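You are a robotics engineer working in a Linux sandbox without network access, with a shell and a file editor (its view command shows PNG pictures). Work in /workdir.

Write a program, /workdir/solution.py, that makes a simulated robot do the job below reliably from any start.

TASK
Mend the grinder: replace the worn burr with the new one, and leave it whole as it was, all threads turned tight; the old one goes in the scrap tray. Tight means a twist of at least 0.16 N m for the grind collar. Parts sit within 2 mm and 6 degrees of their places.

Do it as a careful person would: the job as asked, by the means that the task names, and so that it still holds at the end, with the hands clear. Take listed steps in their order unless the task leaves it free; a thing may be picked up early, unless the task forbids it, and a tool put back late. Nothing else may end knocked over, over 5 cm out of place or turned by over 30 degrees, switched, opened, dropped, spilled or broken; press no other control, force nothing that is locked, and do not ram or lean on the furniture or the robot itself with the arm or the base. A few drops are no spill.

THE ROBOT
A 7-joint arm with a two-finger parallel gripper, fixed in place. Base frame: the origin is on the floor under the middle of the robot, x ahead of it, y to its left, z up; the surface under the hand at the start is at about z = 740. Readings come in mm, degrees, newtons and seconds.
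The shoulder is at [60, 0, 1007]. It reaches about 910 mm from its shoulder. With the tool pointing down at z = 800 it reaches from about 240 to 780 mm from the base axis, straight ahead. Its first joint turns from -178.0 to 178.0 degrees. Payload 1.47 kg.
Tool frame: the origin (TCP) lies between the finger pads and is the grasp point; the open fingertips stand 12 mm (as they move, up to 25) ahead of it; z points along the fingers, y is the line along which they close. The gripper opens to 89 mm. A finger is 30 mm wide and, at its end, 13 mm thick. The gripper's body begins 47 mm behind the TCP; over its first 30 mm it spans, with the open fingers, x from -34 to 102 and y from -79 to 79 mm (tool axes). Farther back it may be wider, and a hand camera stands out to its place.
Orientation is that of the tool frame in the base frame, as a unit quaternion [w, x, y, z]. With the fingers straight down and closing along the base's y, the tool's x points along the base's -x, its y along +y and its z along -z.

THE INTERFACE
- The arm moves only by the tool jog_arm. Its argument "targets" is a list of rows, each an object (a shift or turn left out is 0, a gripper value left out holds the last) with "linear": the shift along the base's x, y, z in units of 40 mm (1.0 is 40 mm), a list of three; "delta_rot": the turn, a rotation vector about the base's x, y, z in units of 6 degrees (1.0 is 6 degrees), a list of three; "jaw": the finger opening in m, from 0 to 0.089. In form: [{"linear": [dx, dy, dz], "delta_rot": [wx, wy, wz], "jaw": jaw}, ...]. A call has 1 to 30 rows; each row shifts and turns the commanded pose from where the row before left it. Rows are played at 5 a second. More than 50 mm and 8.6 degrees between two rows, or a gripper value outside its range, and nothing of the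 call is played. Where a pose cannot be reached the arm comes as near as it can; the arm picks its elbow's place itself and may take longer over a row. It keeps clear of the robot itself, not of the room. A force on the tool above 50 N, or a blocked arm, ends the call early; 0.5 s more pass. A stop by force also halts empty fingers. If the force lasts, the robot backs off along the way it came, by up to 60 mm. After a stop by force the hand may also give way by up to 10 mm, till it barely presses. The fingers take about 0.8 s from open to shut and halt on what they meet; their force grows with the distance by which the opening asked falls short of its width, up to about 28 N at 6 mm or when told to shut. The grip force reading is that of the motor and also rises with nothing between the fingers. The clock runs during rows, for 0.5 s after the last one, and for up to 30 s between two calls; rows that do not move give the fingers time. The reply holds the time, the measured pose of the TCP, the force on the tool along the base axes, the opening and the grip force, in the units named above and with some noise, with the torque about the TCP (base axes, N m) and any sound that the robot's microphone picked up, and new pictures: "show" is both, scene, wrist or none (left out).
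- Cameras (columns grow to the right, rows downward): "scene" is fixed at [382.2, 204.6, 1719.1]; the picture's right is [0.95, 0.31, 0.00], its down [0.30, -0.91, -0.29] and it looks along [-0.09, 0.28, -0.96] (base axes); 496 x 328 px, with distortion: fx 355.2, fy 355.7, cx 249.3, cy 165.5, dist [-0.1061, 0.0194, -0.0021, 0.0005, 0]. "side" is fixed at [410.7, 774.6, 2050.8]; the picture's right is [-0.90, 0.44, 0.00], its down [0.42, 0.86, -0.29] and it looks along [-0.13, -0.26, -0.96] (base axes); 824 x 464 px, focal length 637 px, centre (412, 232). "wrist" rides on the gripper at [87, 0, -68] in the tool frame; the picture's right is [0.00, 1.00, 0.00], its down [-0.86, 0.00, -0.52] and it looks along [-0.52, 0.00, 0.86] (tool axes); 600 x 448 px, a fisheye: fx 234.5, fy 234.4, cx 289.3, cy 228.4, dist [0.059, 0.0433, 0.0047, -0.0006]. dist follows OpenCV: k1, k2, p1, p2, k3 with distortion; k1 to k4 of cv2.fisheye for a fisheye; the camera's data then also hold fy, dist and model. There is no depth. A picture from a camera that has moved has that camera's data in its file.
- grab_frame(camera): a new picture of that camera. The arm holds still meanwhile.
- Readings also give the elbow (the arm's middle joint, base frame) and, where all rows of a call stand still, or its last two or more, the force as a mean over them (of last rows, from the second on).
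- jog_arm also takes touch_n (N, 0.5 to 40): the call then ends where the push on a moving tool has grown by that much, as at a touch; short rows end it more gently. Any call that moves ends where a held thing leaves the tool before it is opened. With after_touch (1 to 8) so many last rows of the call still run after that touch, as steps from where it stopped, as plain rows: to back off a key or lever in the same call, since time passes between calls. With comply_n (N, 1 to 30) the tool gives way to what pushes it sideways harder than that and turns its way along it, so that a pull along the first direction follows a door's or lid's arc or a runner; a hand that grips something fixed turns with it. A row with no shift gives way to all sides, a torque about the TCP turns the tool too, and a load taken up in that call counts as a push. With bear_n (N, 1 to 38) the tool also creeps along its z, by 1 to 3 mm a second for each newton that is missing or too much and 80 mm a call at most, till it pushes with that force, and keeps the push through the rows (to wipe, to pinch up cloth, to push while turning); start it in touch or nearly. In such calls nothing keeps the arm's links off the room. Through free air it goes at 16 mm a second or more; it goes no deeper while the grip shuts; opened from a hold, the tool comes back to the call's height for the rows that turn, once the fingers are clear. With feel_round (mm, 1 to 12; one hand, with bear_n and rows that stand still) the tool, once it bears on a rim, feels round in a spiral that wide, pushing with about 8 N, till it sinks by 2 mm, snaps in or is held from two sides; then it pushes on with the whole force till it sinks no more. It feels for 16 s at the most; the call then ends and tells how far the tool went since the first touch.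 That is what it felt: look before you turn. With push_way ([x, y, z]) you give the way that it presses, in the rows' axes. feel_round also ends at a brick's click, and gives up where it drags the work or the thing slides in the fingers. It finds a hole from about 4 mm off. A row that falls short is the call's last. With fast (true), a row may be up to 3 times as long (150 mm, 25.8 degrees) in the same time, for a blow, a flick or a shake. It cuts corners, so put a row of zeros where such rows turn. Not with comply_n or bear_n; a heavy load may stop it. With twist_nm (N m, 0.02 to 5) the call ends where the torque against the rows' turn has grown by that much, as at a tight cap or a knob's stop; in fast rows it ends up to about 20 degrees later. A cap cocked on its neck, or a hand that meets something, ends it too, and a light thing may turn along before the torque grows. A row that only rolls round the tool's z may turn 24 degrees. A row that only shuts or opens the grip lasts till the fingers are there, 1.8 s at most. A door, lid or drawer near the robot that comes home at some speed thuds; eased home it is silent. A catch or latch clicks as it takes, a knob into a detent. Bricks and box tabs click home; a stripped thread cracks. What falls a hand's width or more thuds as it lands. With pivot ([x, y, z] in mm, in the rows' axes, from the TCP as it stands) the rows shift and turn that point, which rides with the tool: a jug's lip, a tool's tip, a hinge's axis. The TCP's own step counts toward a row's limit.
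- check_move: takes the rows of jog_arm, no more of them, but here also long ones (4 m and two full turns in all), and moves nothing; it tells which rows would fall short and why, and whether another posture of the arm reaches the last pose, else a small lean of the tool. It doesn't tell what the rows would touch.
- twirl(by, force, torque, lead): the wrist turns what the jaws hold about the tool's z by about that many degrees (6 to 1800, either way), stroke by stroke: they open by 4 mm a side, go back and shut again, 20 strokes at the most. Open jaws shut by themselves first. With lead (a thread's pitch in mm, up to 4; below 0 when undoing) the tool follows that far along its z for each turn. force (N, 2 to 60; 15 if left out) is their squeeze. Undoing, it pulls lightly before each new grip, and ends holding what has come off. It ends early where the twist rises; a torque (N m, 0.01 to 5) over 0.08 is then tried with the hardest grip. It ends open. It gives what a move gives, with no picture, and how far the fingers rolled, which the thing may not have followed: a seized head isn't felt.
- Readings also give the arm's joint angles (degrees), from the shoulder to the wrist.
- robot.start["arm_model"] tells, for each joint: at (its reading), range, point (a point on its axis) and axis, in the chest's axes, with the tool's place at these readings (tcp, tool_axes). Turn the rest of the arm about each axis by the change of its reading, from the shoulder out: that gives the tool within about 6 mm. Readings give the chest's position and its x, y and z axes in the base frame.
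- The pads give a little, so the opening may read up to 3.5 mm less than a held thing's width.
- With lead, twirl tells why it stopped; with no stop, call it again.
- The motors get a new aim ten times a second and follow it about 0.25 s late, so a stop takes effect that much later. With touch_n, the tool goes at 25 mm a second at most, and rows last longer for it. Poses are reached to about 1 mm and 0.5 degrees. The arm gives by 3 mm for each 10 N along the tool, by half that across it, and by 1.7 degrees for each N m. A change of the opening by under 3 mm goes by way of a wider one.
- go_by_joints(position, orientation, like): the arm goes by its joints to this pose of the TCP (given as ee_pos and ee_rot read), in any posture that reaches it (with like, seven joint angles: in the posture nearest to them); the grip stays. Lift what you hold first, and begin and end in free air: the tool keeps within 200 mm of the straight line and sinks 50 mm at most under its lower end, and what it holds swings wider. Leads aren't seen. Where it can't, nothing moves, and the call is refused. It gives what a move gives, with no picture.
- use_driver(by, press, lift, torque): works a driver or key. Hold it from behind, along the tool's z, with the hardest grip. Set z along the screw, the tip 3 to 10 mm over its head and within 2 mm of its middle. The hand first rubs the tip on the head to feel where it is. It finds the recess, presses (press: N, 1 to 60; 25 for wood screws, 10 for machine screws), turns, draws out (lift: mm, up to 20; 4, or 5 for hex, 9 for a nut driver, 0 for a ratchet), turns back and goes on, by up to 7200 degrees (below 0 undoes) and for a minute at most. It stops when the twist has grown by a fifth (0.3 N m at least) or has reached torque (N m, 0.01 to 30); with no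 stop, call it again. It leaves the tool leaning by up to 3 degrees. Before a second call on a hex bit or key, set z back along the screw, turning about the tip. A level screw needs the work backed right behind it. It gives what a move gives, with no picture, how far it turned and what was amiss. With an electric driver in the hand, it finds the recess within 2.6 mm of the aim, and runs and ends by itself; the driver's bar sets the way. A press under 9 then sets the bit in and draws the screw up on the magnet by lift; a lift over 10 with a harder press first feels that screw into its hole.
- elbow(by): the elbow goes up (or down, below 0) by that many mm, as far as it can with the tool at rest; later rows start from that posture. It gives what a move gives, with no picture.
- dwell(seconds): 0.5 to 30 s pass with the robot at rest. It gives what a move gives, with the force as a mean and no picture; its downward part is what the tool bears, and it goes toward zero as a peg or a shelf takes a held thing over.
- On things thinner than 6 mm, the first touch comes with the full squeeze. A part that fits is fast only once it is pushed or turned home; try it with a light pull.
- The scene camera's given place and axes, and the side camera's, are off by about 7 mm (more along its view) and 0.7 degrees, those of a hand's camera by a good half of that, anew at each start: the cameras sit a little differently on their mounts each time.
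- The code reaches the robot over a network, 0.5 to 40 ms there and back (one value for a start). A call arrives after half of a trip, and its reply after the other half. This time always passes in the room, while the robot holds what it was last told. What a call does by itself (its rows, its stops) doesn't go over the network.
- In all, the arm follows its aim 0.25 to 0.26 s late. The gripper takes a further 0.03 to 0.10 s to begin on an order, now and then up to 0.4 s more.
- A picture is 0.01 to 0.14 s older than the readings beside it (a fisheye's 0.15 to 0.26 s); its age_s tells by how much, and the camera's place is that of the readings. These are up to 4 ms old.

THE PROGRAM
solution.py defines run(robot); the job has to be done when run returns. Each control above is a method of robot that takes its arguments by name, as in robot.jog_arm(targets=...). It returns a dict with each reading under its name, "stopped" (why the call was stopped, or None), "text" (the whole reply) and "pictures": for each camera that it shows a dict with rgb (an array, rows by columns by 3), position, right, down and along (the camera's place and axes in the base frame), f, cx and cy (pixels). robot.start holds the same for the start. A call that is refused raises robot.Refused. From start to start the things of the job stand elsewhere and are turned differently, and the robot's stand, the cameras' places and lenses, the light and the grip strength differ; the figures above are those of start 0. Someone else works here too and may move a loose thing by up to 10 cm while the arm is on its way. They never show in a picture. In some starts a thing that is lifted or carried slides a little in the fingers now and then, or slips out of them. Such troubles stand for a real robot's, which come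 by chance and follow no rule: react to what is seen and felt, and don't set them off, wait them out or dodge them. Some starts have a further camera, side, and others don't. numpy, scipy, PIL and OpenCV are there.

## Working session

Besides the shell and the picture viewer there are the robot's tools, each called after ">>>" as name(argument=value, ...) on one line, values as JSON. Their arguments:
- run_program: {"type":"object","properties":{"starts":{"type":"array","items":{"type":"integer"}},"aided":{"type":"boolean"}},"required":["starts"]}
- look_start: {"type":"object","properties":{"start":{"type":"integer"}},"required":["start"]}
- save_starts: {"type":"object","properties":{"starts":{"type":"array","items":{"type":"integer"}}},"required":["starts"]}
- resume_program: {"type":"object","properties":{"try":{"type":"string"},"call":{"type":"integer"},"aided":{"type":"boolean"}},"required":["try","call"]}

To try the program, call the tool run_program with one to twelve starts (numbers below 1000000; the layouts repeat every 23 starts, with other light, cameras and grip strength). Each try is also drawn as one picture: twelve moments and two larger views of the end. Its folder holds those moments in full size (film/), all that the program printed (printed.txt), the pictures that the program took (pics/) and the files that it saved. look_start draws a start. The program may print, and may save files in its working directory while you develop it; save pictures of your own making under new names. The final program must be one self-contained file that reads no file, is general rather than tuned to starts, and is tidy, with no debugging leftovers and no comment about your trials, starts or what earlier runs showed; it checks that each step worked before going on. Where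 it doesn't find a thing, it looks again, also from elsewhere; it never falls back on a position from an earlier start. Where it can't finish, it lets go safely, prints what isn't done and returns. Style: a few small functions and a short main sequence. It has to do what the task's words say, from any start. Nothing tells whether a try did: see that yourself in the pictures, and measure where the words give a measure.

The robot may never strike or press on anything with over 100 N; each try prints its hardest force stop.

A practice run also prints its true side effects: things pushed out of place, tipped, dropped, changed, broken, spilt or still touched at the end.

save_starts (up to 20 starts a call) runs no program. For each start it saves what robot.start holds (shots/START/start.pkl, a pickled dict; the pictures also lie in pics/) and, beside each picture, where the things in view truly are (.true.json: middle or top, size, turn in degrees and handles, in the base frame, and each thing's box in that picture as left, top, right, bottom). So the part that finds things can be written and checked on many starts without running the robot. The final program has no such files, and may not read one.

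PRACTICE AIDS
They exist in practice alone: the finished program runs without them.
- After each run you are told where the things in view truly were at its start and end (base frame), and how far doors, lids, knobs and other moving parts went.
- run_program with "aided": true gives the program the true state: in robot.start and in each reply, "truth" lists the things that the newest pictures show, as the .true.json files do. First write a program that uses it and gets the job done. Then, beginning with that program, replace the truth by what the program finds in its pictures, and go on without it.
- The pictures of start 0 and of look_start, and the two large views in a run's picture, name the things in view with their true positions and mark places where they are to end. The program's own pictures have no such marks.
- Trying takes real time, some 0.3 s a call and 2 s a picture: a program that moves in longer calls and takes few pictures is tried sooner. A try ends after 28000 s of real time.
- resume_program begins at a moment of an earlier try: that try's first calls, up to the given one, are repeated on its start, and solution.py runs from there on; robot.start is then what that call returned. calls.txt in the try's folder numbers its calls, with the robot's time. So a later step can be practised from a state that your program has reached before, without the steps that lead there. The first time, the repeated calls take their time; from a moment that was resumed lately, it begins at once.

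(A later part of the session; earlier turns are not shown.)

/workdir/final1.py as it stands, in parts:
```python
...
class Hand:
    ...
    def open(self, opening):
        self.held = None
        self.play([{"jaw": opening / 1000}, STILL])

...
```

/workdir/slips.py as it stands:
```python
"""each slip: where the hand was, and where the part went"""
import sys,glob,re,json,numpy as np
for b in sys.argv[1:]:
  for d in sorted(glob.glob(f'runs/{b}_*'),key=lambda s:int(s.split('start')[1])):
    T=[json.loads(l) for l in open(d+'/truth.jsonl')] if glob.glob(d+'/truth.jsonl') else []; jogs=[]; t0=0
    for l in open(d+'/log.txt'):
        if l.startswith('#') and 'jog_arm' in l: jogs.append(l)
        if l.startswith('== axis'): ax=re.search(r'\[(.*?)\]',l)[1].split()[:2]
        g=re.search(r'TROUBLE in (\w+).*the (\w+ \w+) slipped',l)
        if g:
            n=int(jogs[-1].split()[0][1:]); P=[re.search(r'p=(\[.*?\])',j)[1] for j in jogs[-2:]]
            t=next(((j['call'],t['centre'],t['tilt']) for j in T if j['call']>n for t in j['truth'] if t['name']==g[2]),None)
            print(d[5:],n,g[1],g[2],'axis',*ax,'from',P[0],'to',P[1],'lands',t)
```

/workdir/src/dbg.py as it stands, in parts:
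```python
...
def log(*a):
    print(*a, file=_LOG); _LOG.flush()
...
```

```bash
cd /workdir; for s in 23 27 34 38; do d=runs/035_start$s; echo == $s; n=$(grep -n "HARNESS" $d/log.txt | tail -1 | cut -d: -f1); sed -n "$n,+45p" $d/log.txt | grep -v check_move | cut -c1-170 | head -42; done; ls runs/035_start27/pics | tail -5
```

```text
== 23
== HARNESS bad insert bean funnel
>> insert  bean funnel
#538 jog_arm n=5  t=616.1 p=[95.2, 564.1, 933.4] a=[-46.8, -0.2, 0.2] j7=-46.3 F=[-0.4, 0.2, -1.5] T=[-0.05, -0.01, 0.02] w=55.7 
#539 jog_arm n=8  t=618.2 p=[219.5, 525.3, 933.7] a=[-106.4, 0.2, 0.1] j7=-2.9 F=[-0.1, -0.2, 0.7] T=[-0.03, -0.03, 0.0] w=55.7 
#540 jog_arm n=7 {'touch_n': 4} t=620.2 p=[218.0, 525.8, 902.2] a=[-106.7, 0.2, 0.1] j7=-2.6 F=[0.4, 0.1, -0.2] T=[-0.02, -0.01, -0.02] w=55.7 
#541 jog_arm n=1  t=620.9 p=[218.0, 525.7, 902.3] a=[-106.7, 0.2, 0.1] j7=-2.6 F=[1.0, -0.5, -0.7] T=[0.01, 0.01, 0.01] w=55.7 
#542 jog_arm n=1  t=621.6 p=[217.0, 524.9, 901.8] a=[-106.7, 0.2, 0.1] j7=-2.5 F=[0.4, -0.2, -0.6] T=[-0.02, 0.01, 0.01] w=55.7 
#543 jog_arm n=1  t=622.4 p=[217.7, 523.9, 901.7] a=[-106.7, 0.2, 0.1] j7=-2.6 F=[0.4, -0.6, -0.9] T=[0.0, 0.02, -0.02] w=55.7 
#544 jog_arm n=1  t=623.1 p=[217.7, 524.1, 901.8] a=[-106.7, 0.2, 0.1] j7=-2.5 F=[0.8, 0.2, -0.8] T=[0.03, -0.03, 0.02] w=55.7 
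#545 jog_arm n=1  t=623.9 p=[218.7, 523.7, 902.9] a=[-106.7, -0.2, -0.1] j7=-2.9 F=[-0.2, -0.5, -0.2] T=[-0.01, 0.01, -0.02] w=55.7 
#546 jog_arm n=1  t=624.6 p=[218.2, 523.9, 901.8] a=[-106.7, -0.2, -0.1] j7=-2.9 F=[-0.1, 0.0, 0.8] T=[0.03, -0.01, -0.03] w=55.7 
#547 jog_arm n=8 {'touch_n': 4} t=626.1 p=[219.3, 524.3, 897.9] a=[-106.7, -0.2, -0.1] j7=-3.0 F=[-0.1, 0.0, 0.7] T=[-0.03, 0.05, 0.0] w=55.7 stopped in row 5: the force 
== blocked funnel 9.7
#548 jog_arm n=2  t=627.0 p=[219.9, 524.4, 905.7] a=[-106.7, -0.2, -0.1] j7=-3.0 F=[-0.5, 0.8, 0.1] T=[0.0, 0.04, 0.01] w=55.7 
#549 jog_arm n=1 {'touch_n': 4} t=627.8 p=[217.2, 523.6, 902.0] a=[-106.7, 0.2, 0.1] j7=-2.4 F=[-0.1, 0.3, -0.7] T=[-0.02, 0.0, -0.02] w=55.7 
#550 jog_arm n=1  t=628.5 p=[218.2, 524.1, 902.2] a=[-106.7, 0.2, 0.1] j7=-2.5 F=[0.2, 0.0, 0.0] T=[-0.03, 0.0, -0.02] w=55.7 
#551 jog_arm n=8 {'touch_n': 4} t=629.9 p=[217.8, 523.7, 898.0] a=[-106.3, 0.2, 0.1] j7=-3.0 F=[0.1, 0.4, 0.0] T=[-0.01, 0.01, -0.01] w=55.7 stopped in row 4: the force o
== blocked funnel 9.8
#552 jog_arm n=2  t=630.8 p=[218.2, 523.4, 907.5] a=[-106.3, 0.2, 0.1] j7=-2.9 F=[0.3, 0.2, -0.3] T=[-0.02, -0.04, 0.0] w=55.7 
#553 jog_arm n=1 {'touch_n': 4} t=631.6 p=[219.0, 524.2, 902.6] a=[-106.8, -0.2, -0.1] j7=-2.8 F=[-0.5, -0.3, -0.4] T=[-0.03, 0.01, 0.01] w=55.7 
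#554 jog_arm n=1  t=632.3 p=[218.0, 523.6, 902.5] a=[-106.7, -0.2, -0.1] j7=-2.7 F=[-0.7, 0.2, -0.6] T=[0.0, 0.01, 0.01] w=55.7 
#555 jog_arm n=1  t=633.0 p=[218.2, 524.7, 902.3] a=[-106.8, -0.2, -0.1] j7=-2.7 F=[-0.1, 0.2, -1.0] T=[-0.05, -0.01, -0.03] w=55.7 
#556 jog_arm n=1  t=633.8 p=[217.6, 524.0, 902.2] a=[-106.4, 0.1, 0.1] j7=-2.8 F=[-0.2, -0.1, 0.4] T=[-0.02, 0.01, -0.02] w=55.7 
#557 jog_arm n=1  t=634.5 p=[217.8, 524.1, 902.1] a=[-106.5, 0.1, 0.1] j7=-2.8 F=[0.2, 0.2, -0.3] T=[0.02, -0.02, 0.01] w=55.7 
#558 jog_arm n=1  t=635.3 p=[219.6, 523.7, 902.0] a=[-106.5, 0.1, 0.1] j7=-2.9 F=[0.0, 0.0, -1.4] T=[-0.01, -0.01, -0.01] w=55.7 
#559 jog_arm n=1  t=636.0 p=[218.8, 524.8, 902.1] a=[-106.5, 0.0, 0.2] j7=-2.8 F=[0.1, 0.1, 0.0] T=[-0.03, -0.01, 0.01] w=55.7 
#560 jog_arm n=8 {'touch_n': 4} t=637.5 p=[218.1, 524.5, 898.1] a=[-106.5, 0.0, 0.2] j7=-2.8 F=[0.6, -0.6, -0.8] T=[-0.03, -0.01, 0.03] w=55.7 stopped in row 5: the force
== blocked funnel 9.9
#561 jog_arm n=1  t=638.2 p=[219.6, 524.1, 898.8] a=[-106.5, 0.1, 0.1] j7=-2.9 F=[0.3, 0.3, 0.1] T=[0.0, 0.05, -0.02] w=55.7 
#562 jog_arm n=1  t=638.9 p=[218.3, 523.0, 898.5] a=[-106.5, 0.0, 0.2] j7=-2.8 F=[-0.7, 0.5, 0.0] T=[0.0, -0.01, 0.0] w=55.7 
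#563 jog_arm n=1  t=639.7 p=[218.6, 523.5, 899.0] a=[-106.5, -0.3, -0.2] j7=-3.1 F=[0.6, 0.1, -0.2] T=[-0.02, 0.06, 0.02] w=55.7 
#564 jog_arm n=1  t=640.4 p=[219.2, 524.3, 898.4] a=[-106.5, -0.3, -0.2] j7=-3.2 F=[0.7, -0.8, -1.2] T=[0.01, 0.0, 0.02] w=55.7 
#565 jog_arm n=1  t=641.1 p=[217.8, 523.9, 898.2] a=[-106.5, 0.0, 0.2] j7=-2.7 F=[-0.4, -0.1, 0.4] T=[0.01, 0.03, 0.01] w=55.7 
#566 jog_arm n=1  t=641.9 p=[218.8, 523.6, 897.9] a=[-106.5, 0.1, 0.1] j7=-2.9 F=[0.3, 0.2, 0.5] T=[0.0, 0.04, 0.0] w=55.7 
>> release  bean funnel
#567 jog_arm n=2  t=643.2 p=[218.8, 523.6, 897.9] a=[-107.0, 0.1, 0.1] j7=-2.4 F=[0.05, 0.13, -0.11] T=[0.01, 0.02, 0.0] w=74.8 
#568 jog_arm n=4  t=644.6 p=[217.4, 524.1, 928.0] a=[-107.0, 0.1, 0.1] j7=-1.8 F=[0.0, -0.9, 0.2] T=[0.03, 0.01, -0.03] w=74.8 
>> find bean funnel 
#570 jog_arm n=2  t=645.5 p=[217.1, 522.7, 959.8] a=[-107.0, 0.1, 0.1] j7=-1.4 F=[-0.8, 0.0, -0.1] T=[0.01, 0.01, 0.0] w=74.8 
#571 jog_arm n=3  t=646.7 p=[194.3, 447.6, 958.5] a=[-107.0, 0.2, 0.1] j7=0.4 F=[0.8, 0.2, -0.6] T=[0.03, 0.0, -0.02] w=74.8 
#572 jog_arm n=2  t=647.6 p=[194.6, 448.2, 958.6] a=[-107.0, 0.0, 0.2] j7=0.3 F=[0.1, -0.2, 0.08] T=[0.02, 0.02, -0.02] w=74.8 
#573 grab_frame n=0 {'camera': 'wrist'}
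== 27
== HARNESS bad insert grind collar
#366 jog_arm n=4  t=395.7 p=[41.9, 601.2, 908.8] a=[-76.5, 0.3, 0.0] j7=-0.1 F=[-1.1, -0.2, 0.9] T=[0.02, 0.02, -0.01] w=57.5 
#367 jog_arm n=6  t=397.5 p=[176.6, 528.9, 909.7] a=[-101.8, 0.2, -0.0] j7=6.8 F=[0.6, 0.0, -1.7] T=[-0.01, 0.01, -0.04] w=57.5 
#368 jog_arm n=1  t=398.2 p=[176.8, 529.3, 903.1] a=[-101.8, 0.1, -0.1] j7=7.0 F=[1.1, -0.1, 0.1] T=[-0.03, 0.05, 0.0] w=57.5 
#369 jog_arm n=5 {'touch_n': 4} t=399.7 p=[176.9, 530.0, 880.9] a=[-101.8, 0.1, -0.1] j7=7.8 F=[-0.4, -0.4, -0.4] T=[0.01, -0.01, 0.01] w=57.5 
#370 jog_arm n=7 {'touch_n': 3} t=401.1 p=[176.7, 530.3, 873.5] a=[-101.8, 0.1, -0.1] j7=8.1 F=[0.9, -0.5, 0.3] T=[0.02, -0.02, 0.01] w=57.5 stopped in row 4: the force o
>> release  grind collar
#371 jog_arm n=2  t=402.2 p=[176.7, 530.3, 873.5] a=[-101.8, 0.1, -0.1] j7=8.1 F=[0.06, -0.22, 0.06] T=[0.03, 0.0, 0.03] w=76.8 
#372 jog_arm n=4  t=403.5 p=[177.1, 530.4, 903.5] a=[-101.7, 0.2, -0.1] j7=7.0 F=[-0.8, 0.2, 0.9] T=[0.01, 0.0, -0.01] w=76.8 
>> tighten  
>> find grind collar 
#374 jog_arm n=2  t=404.4 p=[176.2, 529.1, 934.4] a=[-101.8, 0.1, -0.1] j7=6.1 F=[0.4, 0.7, 0.1] T=[0.01, 0.0, 0.0] w=76.8 
#375 jog_arm n=3  t=405.7 p=[157.0, 444.0, 935.9] a=[-102.2, 0.3, -0.0] j7=-0.8 F=[-0.6, 0.0, -0.3] T=[0.02, -0.01, 0.0] w=76.8 
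#376 jog_arm n=2  t=406.6 p=[156.9, 444.4, 936.0] a=[-102.2, 0.3, -0.0] j7=-0.7 F=[0.04, -0.15, 0.4] T=[0.01, 0.03, 0.0] w=76.8 
#377 grab_frame n=0 {'camera': 'wrist'}
   .. find_face grind collar [169.9 530.1 857. ] 26 -> None
   .. find_face grind collar [169.9 530.1 869. ] 26 -> None
   .. find_face grind collar [176.7 530.2 779. ] 130 -> None
>> survey  
#379 jog_arm n=14  t=410.3 p=[170.4, 530.7, 1049.7] a=[148.4, -0.2, 0.3] j7=114.3 F=[0.5, -0.1, 0.9] T=[0.03, 0.0, 0.0] w=76.8 
#380 jog_arm n=2  t=411.2 p=[170.4, 530.5, 1050.0] a=[148.6, -0.0, 0.3] j7=114.1 F=[-0.38, -0.04, 0.03] T=[0.01, -0.01, 0.0] w=76.8 
#381 grab_frame n=0 {'camera': 'wrist'}
#383 jog_arm n=14  t=414.5 p=[171.4, 531.0, 1050.1] a=[-101.4, 0.0, 0.2] j7=6.7 F=[0.1, -0.6, 0.7] T=[0.02, 0.0, 0.01] w=76.8 
#384 jog_arm n=2  t=415.4 p=[171.2, 531.0, 1050.3] a=[-101.7, 0.0, 0.2] j7=6.9 F=[0.02, 0.24, 0.04] T=[0.02, -0.03, 0.0] w=76.8 
#385 grab_frame n=0 {'camera': 'wrist'}
#387 jog_arm n=14  t=418.8 p=[170.4, 530.9, 1051.0] a=[8.5, -0.0, 0.5] j7=-99.8 F=[-1.2, -0.9, -0.4] T=[-0.03, 0.0, -0.01] w=76.8 
#388 jog_arm n=2  t=419.7 p=[170.4, 531.0, 1051.0] a=[8.3, -0.0, 0.5] j7=-99.6 F=[0.11, 0.01, 0.09] T=[0.04, 0.01, 0.0] w=76.8 
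#389 grab_frame n=0 {'camera': 'wrist'}
#391 jog_arm n=14  t=423.8 p=[174.7, 476.0, 935.6] a=[-103.6, -0.2, 0.1] j7=4.4 F=[0.2, -0.5, 0.6] T=[0.0, 0.02, 0.0] w=76.8 
#392 jog_arm n=2  t=424.7 p=[174.7, 476.0, 935.7] a=[-103.4, -0.2, 0.1] j7=4.2 F=[0.05, -0.08, -0.2] T=[-0.01, -0.02, -0.02] w=76.8 
#393 grab_frame n=0 {'camera': 'wrist'}
   .. find_face grind collar [193.9 560.1 779. ] 130 -> None
#395 jog_arm n=2  t=425.8 p=[140.0, 507.0, 934.5] a=[-98.9, 0.1, 0.1] j7=7.5 F=[0.6, -0.2, 0.7] T=[-0.01, 0.02, 0.03] w=76.8 
#396 jog_arm n=2  t=426.7 p=[140.0, 506.7, 934.5] a=[-98.8, 0.0, 0.2] j7=7.4 F=[0.05, 0.14, -0.19] T=[-0.01, 0.02, 0.0] w=76.8 
#397 grab_frame n=0 {'camera': 'wrist'}
   .. find_face grind collar [151.9 593.1 779. ] 130 -> None
#399 jog_arm n=2  t=427.8 p=[155.5, 547.8, 935.5] a=[-99.7, -0.1, 0.1] j7=10.6 F=[-0.1, -0.1, 0.3] T=[-0.02, 0.01, -0.01] w=76.8 
#400 jog_arm n=2  t=428.7 p=[155.3, 547.4, 935.1] a=[-99.7, -0.1, 0.1] j7=10.6 F=[0.02, 0.05, -0.07] T=[0.03, 0.02, 0.02] w=76.8 
#401 grab_frame n=0 {'camera': 'wrist'}
== 34
== HARNESS bad insert bean funnel
>> insert  bean funnel
#689 jog_arm n=5  t=755.4 p=[-6.0, 478.9, 936.4] a=[-22.4, -0.1, -0.1] j7=-59.4 F=[-0.7, 0.7, -0.3] T=[-0.02, -0.02, 0.01] w=55.6 
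#690 jog_arm n=10  t=757.9 p=[120.7, 475.0, 934.4] a=[-97.0, -0.2, -0.2] j7=-0.4 F=[-0.3, -0.4, -0.2] T=[0.01, -0.02, -0.02] w=55.6 
#691 jog_arm n=7 {'touch_n': 4} t=759.8 p=[119.6, 473.7, 902.2] a=[-96.9, -0.2, -0.1] j7=-0.4 F=[-0.1, -0.6, -0.1] T=[0.01, -0.02, 0.0] w=55.6 
#692 jog_arm n=1  t=760.5 p=[119.7, 473.7, 903.5] a=[-96.9, -0.2, -0.1] j7=-0.4 F=[0.7, 0.1, -1.1] T=[0.0, 0.01, -0.01] w=55.6 
#693 jog_arm n=8 {'touch_n': 4} t=761.9 p=[120.6, 473.2, 900.1] a=[-97.2, -0.2, -0.2] j7=-0.2 F=[0.1, -0.1, 0.6] T=[0.01, 0.02, 0.0] w=55.6 stopped in row 4: the force on
== blocked funnel 10.0
#694 jog_arm n=2  t=762.8 p=[120.2, 473.4, 908.1] a=[-97.2, -0.2, -0.2] j7=-0.2 F=[-0.2, 0.5, 0.0] T=[0.03, 0.04, 0.01] w=55.6 
#695 jog_arm n=1 {'touch_n': 4} t=763.5 p=[119.1, 474.3, 903.9] a=[-97.2, 0.2, 0.2] j7=0.3 F=[0.2, -0.8, 0.7] T=[-0.03, 0.03, 0.01] w=55.6 
#696 jog_arm n=1  t=764.2 p=[119.0, 474.3, 904.6] a=[-97.2, 0.2, 0.1] j7=0.3 F=[-0.1, 0.2, -0.7] T=[-0.02, 0.03, -0.03] w=55.6 
#697 jog_arm n=1  t=765.0 p=[119.2, 474.7, 904.8] a=[-97.2, -0.1, -0.1] j7=0.0 F=[0.5, 0.4, -0.8] T=[-0.03, 0.02, 0.01] w=55.6 
#698 jog_arm n=1  t=765.7 p=[119.1, 474.4, 904.6] a=[-97.2, -0.2, -0.1] j7=0.0 F=[0.1, 0.3, -0.3] T=[0.0, 0.02, -0.03] w=55.6 
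#699 jog_arm n=1  t=766.4 p=[119.1, 474.4, 904.6] a=[-97.2, -0.2, -0.1] j7=0.0 F=[0.4, -0.2, 0.1] T=[0.02, 0.0, -0.01] w=55.6 
#700 jog_arm n=1  t=767.1 p=[119.1, 474.4, 904.6] a=[-97.2, -0.2, -0.1] j7=0.0 F=[0.3, 0.3, -0.3] T=[-0.01, -0.01, 0.0] w=55.6 
#701 jog_arm n=1  t=767.9 p=[119.2, 474.2, 904.3] a=[-97.2, 0.3, 0.1] j7=0.2 F=[-0.8, 0.3, -0.9] T=[-0.02, -0.01, 0.0] w=55.6 
#702 jog_arm n=8 {'touch_n': 4} t=769.2 p=[119.1, 473.9, 900.0] a=[-97.2, 0.3, 0.1] j7=0.3 F=[0.1, -0.1, 1.1] T=[0.02, 0.01, -0.01] w=55.6 stopped in row 4: the force on 
== blocked funnel 9.9
#703 jog_arm n=2  t=770.1 p=[120.0, 474.2, 909.0] a=[-97.2, 0.3, 0.1] j7=0.2 F=[-0.2, 0.3, -0.3] T=[-0.03, -0.04, -0.02] w=55.6 
#704 jog_arm n=1 {'touch_n': 4} t=770.8 p=[119.8, 473.9, 904.1] a=[-97.2, -0.2, -0.1] j7=-0.1 F=[-0.7, 1.1, -0.1] T=[-0.02, -0.01, 0.0] w=55.6 
#705 jog_arm n=1  t=771.5 p=[119.7, 473.8, 904.1] a=[-97.2, -0.1, -0.1] j7=0.0 F=[0.5, 0.6, -1.6] T=[0.0, -0.02, 0.0] w=55.6 
#706 jog_arm n=8 {'touch_n': 4} t=772.8 p=[119.7, 474.0, 899.9] a=[-97.2, -0.2, -0.1] j7=-0.1 F=[-0.6, -0.5, 0.3] T=[-0.06, 0.04, -0.02] w=55.6 stopped in row 4: the forc
== blocked funnel 9.8
#707 jog_arm n=1  t=773.5 p=[118.4, 474.3, 900.6] a=[-97.3, 0.3, 0.1] j7=0.4 F=[0.1, -0.9, 0.6] T=[0.0, -0.04, 0.0] w=55.6 
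#708 jog_arm n=1  t=774.3 p=[120.1, 475.0, 901.0] a=[-97.3, -0.2, -0.1] j7=0.0 F=[-0.1, -0.1, 0.1] T=[-0.01, 0.0, 0.0] w=55.6 
#709 jog_arm n=1  t=775.0 p=[119.5, 473.8, 900.6] a=[-97.3, -0.2, -0.1] j7=0.0 F=[0.3, 0.1, -0.2] T=[0.04, 0.04, 0.0] w=55.6 
>> release  bean funnel
#710 jog_arm n=2  t=776.3 p=[119.5, 473.8, 900.7] a=[-97.3, -0.2, -0.1] j7=0.0 F=[-0.29, -0.08, 0.07] T=[0.01, -0.04, 0.0] w=75.0 
#711 jog_arm n=4  t=777.6 p=[119.6, 474.0, 931.1] a=[-97.2, -0.2, -0.1] j7=0.0 F=[-0.4, 0.4, -0.2] T=[-0.03, -0.05, 0.0] w=75.0 
>> find bean funnel 
#713 jog_arm n=2  t=778.6 p=[119.0, 474.6, 961.4] a=[-97.3, -0.1, -0.1] j7=0.1 F=[0.3, -0.9, -0.1] T=[-0.03, -0.03, -0.01] w=75.0 
#714 jog_arm n=3  t=779.7 p=[111.3, 395.4, 957.2] a=[-97.3, -0.1, -0.1] j7=-0.7 F=[-0.9, 0.3, -0.5] T=[-0.04, 0.02, 0.02] w=75.0 
#715 jog_arm n=2  t=780.6 p=[111.4, 395.3, 957.5] a=[-97.3, -0.2, -0.1] j7=-0.7 F=[-0.03, -0.1, 0.23] T=[0.03, -0.01, 0.0] w=75.0 
#716 grab_frame n=0 {'camera': 'wrist'}
   .. find_face bean funnel [120.3 480.1 899. ] 26 -> None
   .. find_face bean funnel [120.3 480.1 911. ] 26 -> [121.1 487.7 907.2]
#718 jog_arm n=1  t=781.7 p=[112.1, 403.0, 958.6] a=[-97.3, 0.0, 0.0] j7=-0.5 F=[0.0, 0.6, 0.1] T=[0.02, 0.01, 0.02] w=75.0 
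#719 jog_arm n=2  t=782.6 p=[112.0, 402.8, 958.4] a=[-97.2, 0.2, 0.2] j7=-0.5 F=[-0.04, -0.13, 0.02] T=[0.0, -0.05, 0.0] w=75.0 
#720 grab_frame n=0 {'camera': 'wrist'}
   .. find_face bean funnel [121.1 487.7 911. ] 12 -> [120.2 489.3 910.3]
#721 jog_arm n=2  t=783.6 p=[112.0, 402.8, 958.3] a=[-97.3, 0.2, 0.2] j7=-0.5 F=[0.13, -0.2, 0.24] T=[0.02, -0.01, -0.01] w=75.0 
#722 jog_arm n=3  t=784.7 p=[119.1, 490.5, 962.6] a=[-97.3, 0.0, 0.2] j7=0.7 F=[0.8, 0.6, 0.1] T=[-0.02, 0.03, 0.0] w=75.0 
== 38
== HARNESS bad insert grind collar
#354 jog_arm n=4  t=398.4 p=[-73.6, 656.9, 909.8] a=[-51.1, -0.0, -0.1] j7=-15.5 F=[-0.4, 0.6, -0.7] T=[0.0, 0.0, 0.0] w=57.2 
#355 jog_arm n=7  t=400.3 p=[77.5, 529.3, 909.9] a=[-91.1, -0.0, -0.2] j7=6.8 F=[0.0, 0.9, -1.3] T=[0.0, -0.02, -0.02] w=57.2 
#356 jog_arm n=1  t=401.0 p=[78.1, 529.8, 904.3] a=[-91.0, -0.0, -0.2] j7=6.9 F=[-0.6, -0.6, -1.7] T=[-0.01, -0.01, -0.03] w=57.2 
#357 jog_arm n=5 {'touch_n': 4} t=402.5 p=[78.0, 530.2, 881.6] a=[-91.0, -0.1, -0.2] j7=8.0 F=[1.1, 0.3, -1.0] T=[0.03, 0.01, 0.02] w=57.2 
#358 jog_arm n=7 {'touch_n': 3} t=403.9 p=[77.3, 530.3, 874.3] a=[-91.0, -0.0, -0.2] j7=8.4 F=[0.3, 0.3, 0.8] T=[0.01, 0.0, -0.04] w=57.2 stopped in row 4: the force on t
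>> release  grind collar
#359 jog_arm n=2  t=405.2 p=[77.3, 530.3, 874.3] a=[-91.0, -0.0, -0.2] j7=8.4 F=[-0.04, 0.15, -0.07] T=[0.03, -0.03, 0.01] w=76.5 
#360 jog_arm n=4  t=406.5 p=[77.5, 530.2, 903.5] a=[-91.0, -0.0, -0.2] j7=7.1 F=[0.2, -0.3, 0.4] T=[0.02, -0.01, 0.02] w=76.5 
>> tighten  
>> find grind collar 
#362 jog_arm n=2  t=407.4 p=[78.2, 529.9, 935.1] a=[-91.0, -0.0, -0.2] j7=5.9 F=[0.6, 0.2, -0.3] T=[0.0, 0.02, 0.03] w=76.5 
#363 jog_arm n=3  t=408.6 p=[75.2, 443.3, 934.8] a=[-91.9, 0.2, -0.2] j7=-2.1 F=[-0.2, -1.0, -0.4] T=[0.01, 0.04, 0.01] w=76.5 
#364 jog_arm n=2  t=409.5 p=[75.0, 443.2, 934.8] a=[-91.8, -0.0, -0.2] j7=-2.1 F=[0.25, -0.04, -0.08] T=[-0.01, 0.01, -0.05] w=76.5 
#365 grab_frame n=0 {'camera': 'wrist'}
   .. find_face grind collar [ 70.1 529.9 857. ] 26 -> None
   .. find_face grind collar [ 70.1 529.9 869. ] 26 -> None
   .. find_face grind collar [ 77.3 530.1 779. ] 130 -> None
>> survey  
#367 jog_arm n=14  t=414.0 p=[70.1, 529.7, 1050.1] a=[158.7, -0.2, 0.0] j7=114.9 F=[-0.1, -0.1, -0.3] T=[0.03, 0.0, 0.0] w=76.5 
#368 jog_arm n=2  t=414.9 p=[70.1, 529.8, 1050.0] a=[158.7, -0.2, 0.0] j7=114.9 F=[0.01, -0.05, 0.08] T=[-0.02, 0.01, 0.0] w=76.5 
#369 grab_frame n=0 {'camera': 'wrist'}
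#371 jog_arm n=14  t=418.2 p=[69.7, 529.5, 1049.7] a=[-91.1, -0.2, 0.1] j7=7.2 F=[-0.2, 0.8, -0.8] T=[0.0, -0.01, 0.01] w=76.5 
#372 jog_arm n=2  t=419.1 p=[69.9, 529.7, 1050.4] a=[-91.5, -0.1, 0.1] j7=7.3 F=[-0.08, 0.16, 0.35] T=[-0.01, -0.02, -0.03] w=76.5 
#373 grab_frame n=0 {'camera': 'wrist'}
#375 jog_arm n=14  t=422.5 p=[69.8, 529.0, 1050.5] a=[18.8, -0.1, 0.5] j7=-99.2 F=[0.2, 0.4, -0.1] T=[-0.03, 0.02, 0.0] w=76.5 
#376 jog_arm n=2  t=423.4 p=[69.9, 529.0, 1050.5] a=[18.6, -0.1, 0.3] j7=-99.0 F=[0.15, 0.0, 0.05] T=[0.03, 0.03, -0.04] w=76.5 
#377 grab_frame n=0 {'camera': 'wrist'}
#379 jog_arm n=15  t=427.2 p=[89.2, 475.5, 934.8] a=[-93.5, 0.0, 0.0] j7=3.0 F=[0.0, 0.5, -0.7] T=[0.03, 0.0, 0.02] w=76.5 
#380 jog_arm n=2  t=428.1 p=[89.2, 475.4, 934.7] a=[-93.3, 0.2, -0.0] j7=2.9 F=[-0.18, 0.14, 0.0] T=[-0.04, 0.01, 0.01] w=76.5 
#381 grab_frame n=0 {'camera': 'wrist'}
   .. find_face grind collar [ 94.1 562.9 779. ] 130 -> None
#383 jog_arm n=2  t=429.3 p=[54.1, 508.2, 934.2] a=[-89.6, 0.0, -0.2] j7=8.7 F=[0.0, -0.2, 0.5] T=[-0.02, -0.02, 0.0] w=76.5 
#384 jog_arm n=2  t=430.2 p=[54.0, 507.7, 934.6] a=[-89.6, 0.1, -0.1] j7=8.6 F=[0.11, 0.28, -0.09] T=[-0.02, 0.03, 0.0] w=76.5 
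#385 grab_frame n=0 {'camera': 'wrist'}
   .. find_face grind collar [ 52.1 595.9 779. ] 130 -> None
#387 jog_arm n=5  t=432.0 p=[179.3, 480.2, 934.5] a=[-103.6, 0.2, -0.0] j7=5.0 F=[-0.5, -0.5, 0.4] T=[0.04, -0.01, 0.0] w=76.5 
#388 jog_arm n=2  t=432.9 p=[179.1, 480.9, 934.6] a=[-103.8, 0.1, 0.1] j7=5.2 F=[0.08, 0.07, 0.1] T=[-0.01, 0.03, -0.02] w=76.5 
#389 grab_frame n=0 {'camera': 'wrist'}
986_wrist.png
990_wrist.json
990_wrist.png
995_wrist.json
995_wrist.png
```

```bash
cd /workdir; python3 slips.py $(ls runs/*/log.txt | cut -c6-8 | sort -u) 2>&1 | cut -c1-200 | tail -70; python3 - <<'E'
from PIL import Image
import glob
f=['runs/035_start23/pics/573_wrist.png','runs/035_start34/pics/720_wrist.png','runs/035_start27/pics/377_wrist.png','runs/035_start38/pics/365_wrist.png','runs/034_start27/pics/382_wrist.png','runs/034_start27/pics/613_wrist.png']
W=Image.new('RGB',(1500,760))
for i,p in enumerate(f):
    try: im=Image.open(p).crop((165,200,415,390)).resize((500,380),Image.LANCZOS); W.paste(im,(i%3*500,i//3*380))
    except Exception as e: print(e)
W.save('v/cocked.png')
E
```

```text
017_start0 137 park grind collar axis 220.2 529.9 from [219.7, 529.4, 852.0] to [178.8, 508.6, 860.1] lands (144, [220.0, 530.0, 840.0], 0)
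017_start0 570 park grind collar axis 220.2 529.9 from [218.7, 528.8, 867.7] to [178.2, 508.6, 874.0] lands (577, [220.0, 530.0, 841.0], 0)
018_start1 264 insert new burr axis 120.1 479.9 from [303.6, 313.4, 804.0] to [303.3, 314.1, 882.2] lands (271, [245.0, 352.0, 752.0], 180)
018_start12 143 park grind collar axis 170.2 480. from [170.7, 480.0, 894.7] to [108.9, 440.7, 893.9] lands (150, [22.0, 322.0, 19.0], 180)
021_start12 242 look_at_tray worn burr axis 170.1 480. from [170.5, 480.0, 880.9] to [325.7, 456.5, 879.3] lands (249, [269.0, 530.0, 759.0], 90)
021_start29 71 put_down bean funnel axis 270.1 479.9 from [431.3, 426.5, 913.4] to [434.1, 425.3, 818.3] lands (79, [462.0, 475.0, 767.0], 63)
021_start37 508 insert bean funnel axis 120.2 529.8 from [-42.1, 618.9, 914.1] to [85.2, 552.4, 913.9] lands (515, [-12.0, 602.0, 766.0], 0)
021_start42 144 lift grind collar axis 220. 480. from [220.5, 480.2, 860.2] to [219.5, 479.9, 885.9] lands (152, [220.0, 480.0, 842.0], 0)
025_start29 368 insert grind collar axis 270.1 479.8 from [127.6, 513.9, 895.6] to [260.5, 499.4, 925.4] lands (377, [-32.0, 462.0, 769.0], 90)
025_start36 132 put_down grind collar axis 220.3 630. from [220.3, 629.9, 892.7] to [152.6, 644.7, 893.9] lands (141, [37.0, 821.0, 759.0], 0)
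025_start54 261 put_down worn burr axis 220.2 429.9 from [384.3, 428.1, 886.9] to [423.9, 479.6, 887.5] lands (269, [402.0, 539.0, 766.0], 122)
026_start36 177 put_down burr retainer axis 220.4 630.1 from [220.5, 629.6, 883.5] to [94.8, 541.5, 886.0] lands (186, [122.0, 568.0, 745.0], 0)
026_start36 351 insert grind collar axis 220.4 630.1 from [5.0, 684.2, 795.4] to [5.5, 682.9, 885.7] lands (359, [92.0, 735.0, 759.0], 180)
026_start54 200 put_down burr retainer axis 220.2 430. from [94.3, 358.3, 800.9] to [93.6, 358.7, 789.9] lands (209, [98.0, 349.0, 745.0], 0)
027_start80 226 look_at_tray worn burr axis 120.3 479.9 from [120.9, 480.9, 888.2] to [179.6, 484.8, 887.8] lands (234, [121.0, 479.0, 828.0], 0)
027_start80 355 insert new burr axis 120.3 479.9 from [225.5, 382.4, 804.6] to [224.0, 381.3, 886.2] lands (363, [251.0, 332.0, 759.0], 90)
028_start86 254 lift new burr axis 120. 430.1 from [83.1, 281.5, 778.9] to [83.2, 282.0, 805.2] lands (262, [85.0, 296.0, 752.0], 0)
034_start27 637 unscrew grind collar axis 170. 530. from [169.9, 529.7, 860.1] to [167.7, 528.9, 864.4] lands (644, [412.0, 612.0, 769.0], 90)
034_start27 986 insert grind collar axis 170. 530. from [7.9, 548.1, 893.9] to [155.0, 541.8, 923.8] lands (995, [-101.0, 624.0, 759.0], 180)
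[Errno 2] No such file or directory: 'runs/035_start23/pics/573_wrist.png'
[Errno 2] No such file or directory: 'runs/035_start34/pics/720_wrist.png'
[Errno 2] No such file or directory: 'runs/035_start27/pics/377_wrist.png'
[Errno 2] No such file or directory: 'runs/035_start38/pics/365_wrist.png'
[Errno 2] No such file or directory: 'runs/034_start27/pics/382_wrist.png'
[Errno 2] No such file or directory: 'runs/034_start27/pics/613_wrist.png'
```

View /workdir/v/cocked.png

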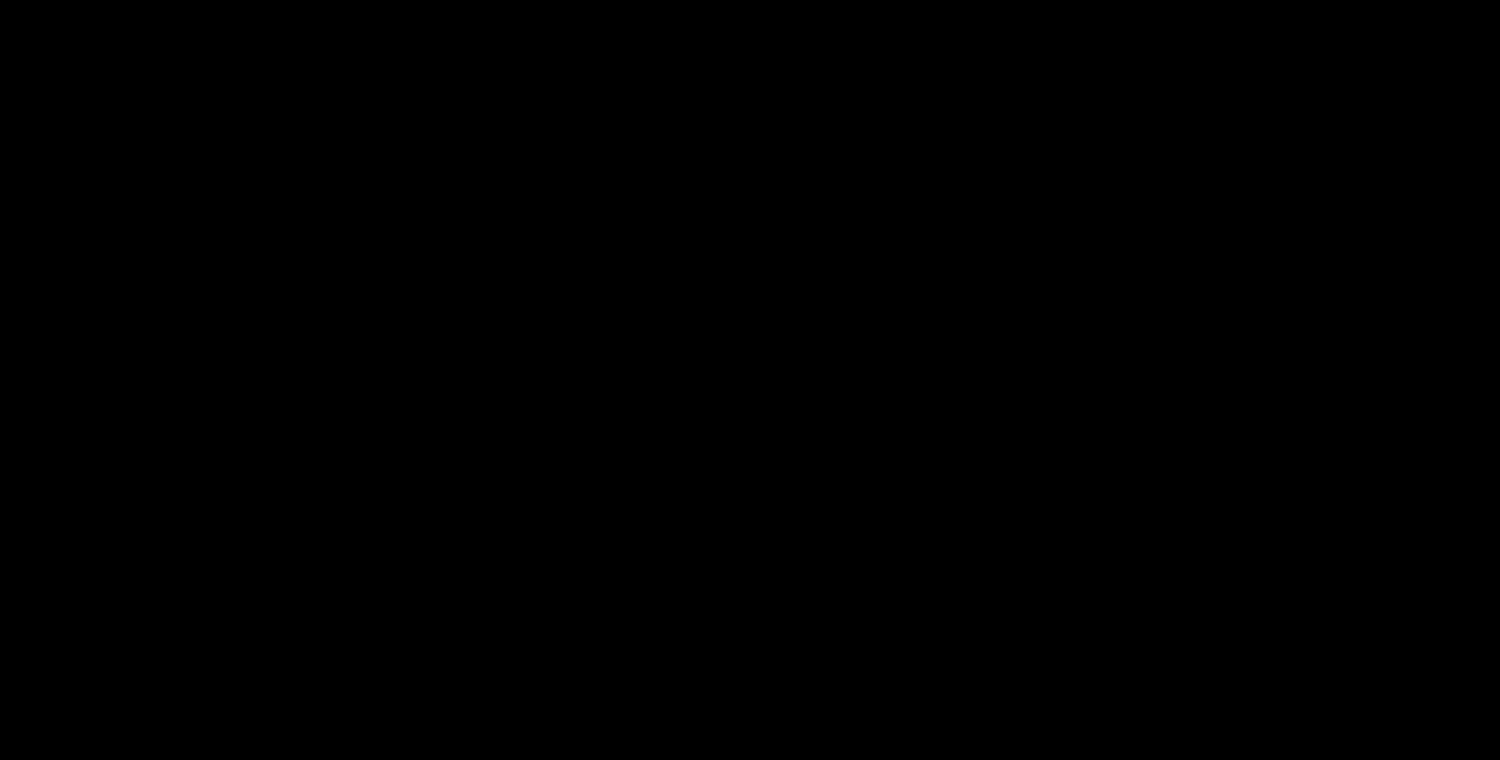

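```bash
cd /workdir; cat rp.py | head -30; python3 - <<'E'
from PIL import Image
import glob
def pic(d,call):
    g=[int(l.split()[0][1:]) for l in open(f'runs/{d}/log.txt') if l.startswith('#') and 'grab_frame' in l]
    fs=sorted(glob.glob(f'runs/{d}/pics/*.png'),key=lambda s:int(s.split('/')[-1].split('_')[0]))
    fs=[f for f in fs if int(f.split('/')[-1].split('_')[0])>0]
    print(d,len(g),len(fs)); return fs[g.index(call)]
f=[('035_start23',573),('035_start34',720),('035_start27',377),('035_start38',365),('034_start27',382),('034_start27',613)]
W=Image.new('RGB',(1500,760))
for i,p in enumerate(f):
    try: q=pic(*p); print(q); im=Image.open(q).crop((165,0,415,190)).resize((500,380),Image.LANCZOS); W.paste(im,(i%3*500,i//3*380))
    except Exception as e: print(e)
W.save('v/cocked.png')
E
```

```text
"""replay helpers: frames(d) -> {call: picture}, with truth and the mount"""
import json, glob, re, ast, numpy as np
from camlib import load
def frames(d):
    out={}; calls=[]; last=None; mount=np.zeros(6); axis=None
    for l in open(d+'/log.txt'):
        if l.startswith('#') and 'jog_arm' in l: last=l
        if l.startswith('#') and 'grab_frame' in l and 'wrist' in l:
            calls.append((int(l.split()[0][1:]),np.r_[ast.literal_eval(re.search(r'p=(\[.*?\])',last)[1]),ast.literal_eval(re.search(r'a=(\[.*?\])',last)[1])]))
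        if l.startswith('== mount'): v=np.array(ast.literal_eval(l[9:])); mount,axis=v[:6],v[6:]
    fs=sorted(glob.glob(d+'/pics/*_wrist.png'),key=lambda f:int(f.split('/')[-1].split('_')[0])); fs=fs[len(fs)-len(calls):]
    tr={}
    try:
        for l in open(d+'/truth.jsonl'):
            j=json.loads(l); tr[j['call']]={t['name']:t for t in j['truth'] if 'centre' in t}
    except FileNotFoundError: pass
    class Lazy(dict):
        def __getitem__(s,n):
            f,p=dict.__getitem__(s,n); c=load(f); c['file']=f; c['tcp']=p[:3]; c['pose']=p; c['truth']=tr.get(n,{}); return c
    return Lazy({n:(f,p) for (n,p),f in zip(calls,fs)}),mount,axis
def top(t): return np.array([*t['centre'][:2],t['foot_top_z'][1]],float)
035_start23 273 273
runs/035_start23/pics/622_wrist.png
035_start34 292 292
runs/035_start34/pics/771_wrist.png
035_start27 251 251
runs/035_start27/pics/415_wrist.png
035_start38 242 242
runs/035_start38/pics/405_wrist.png
034_start27 216 216
runs/034_start27/pics/422_wrist.png
034_start27 216 216
runs/034_start27/pics/662_wrist.png
```

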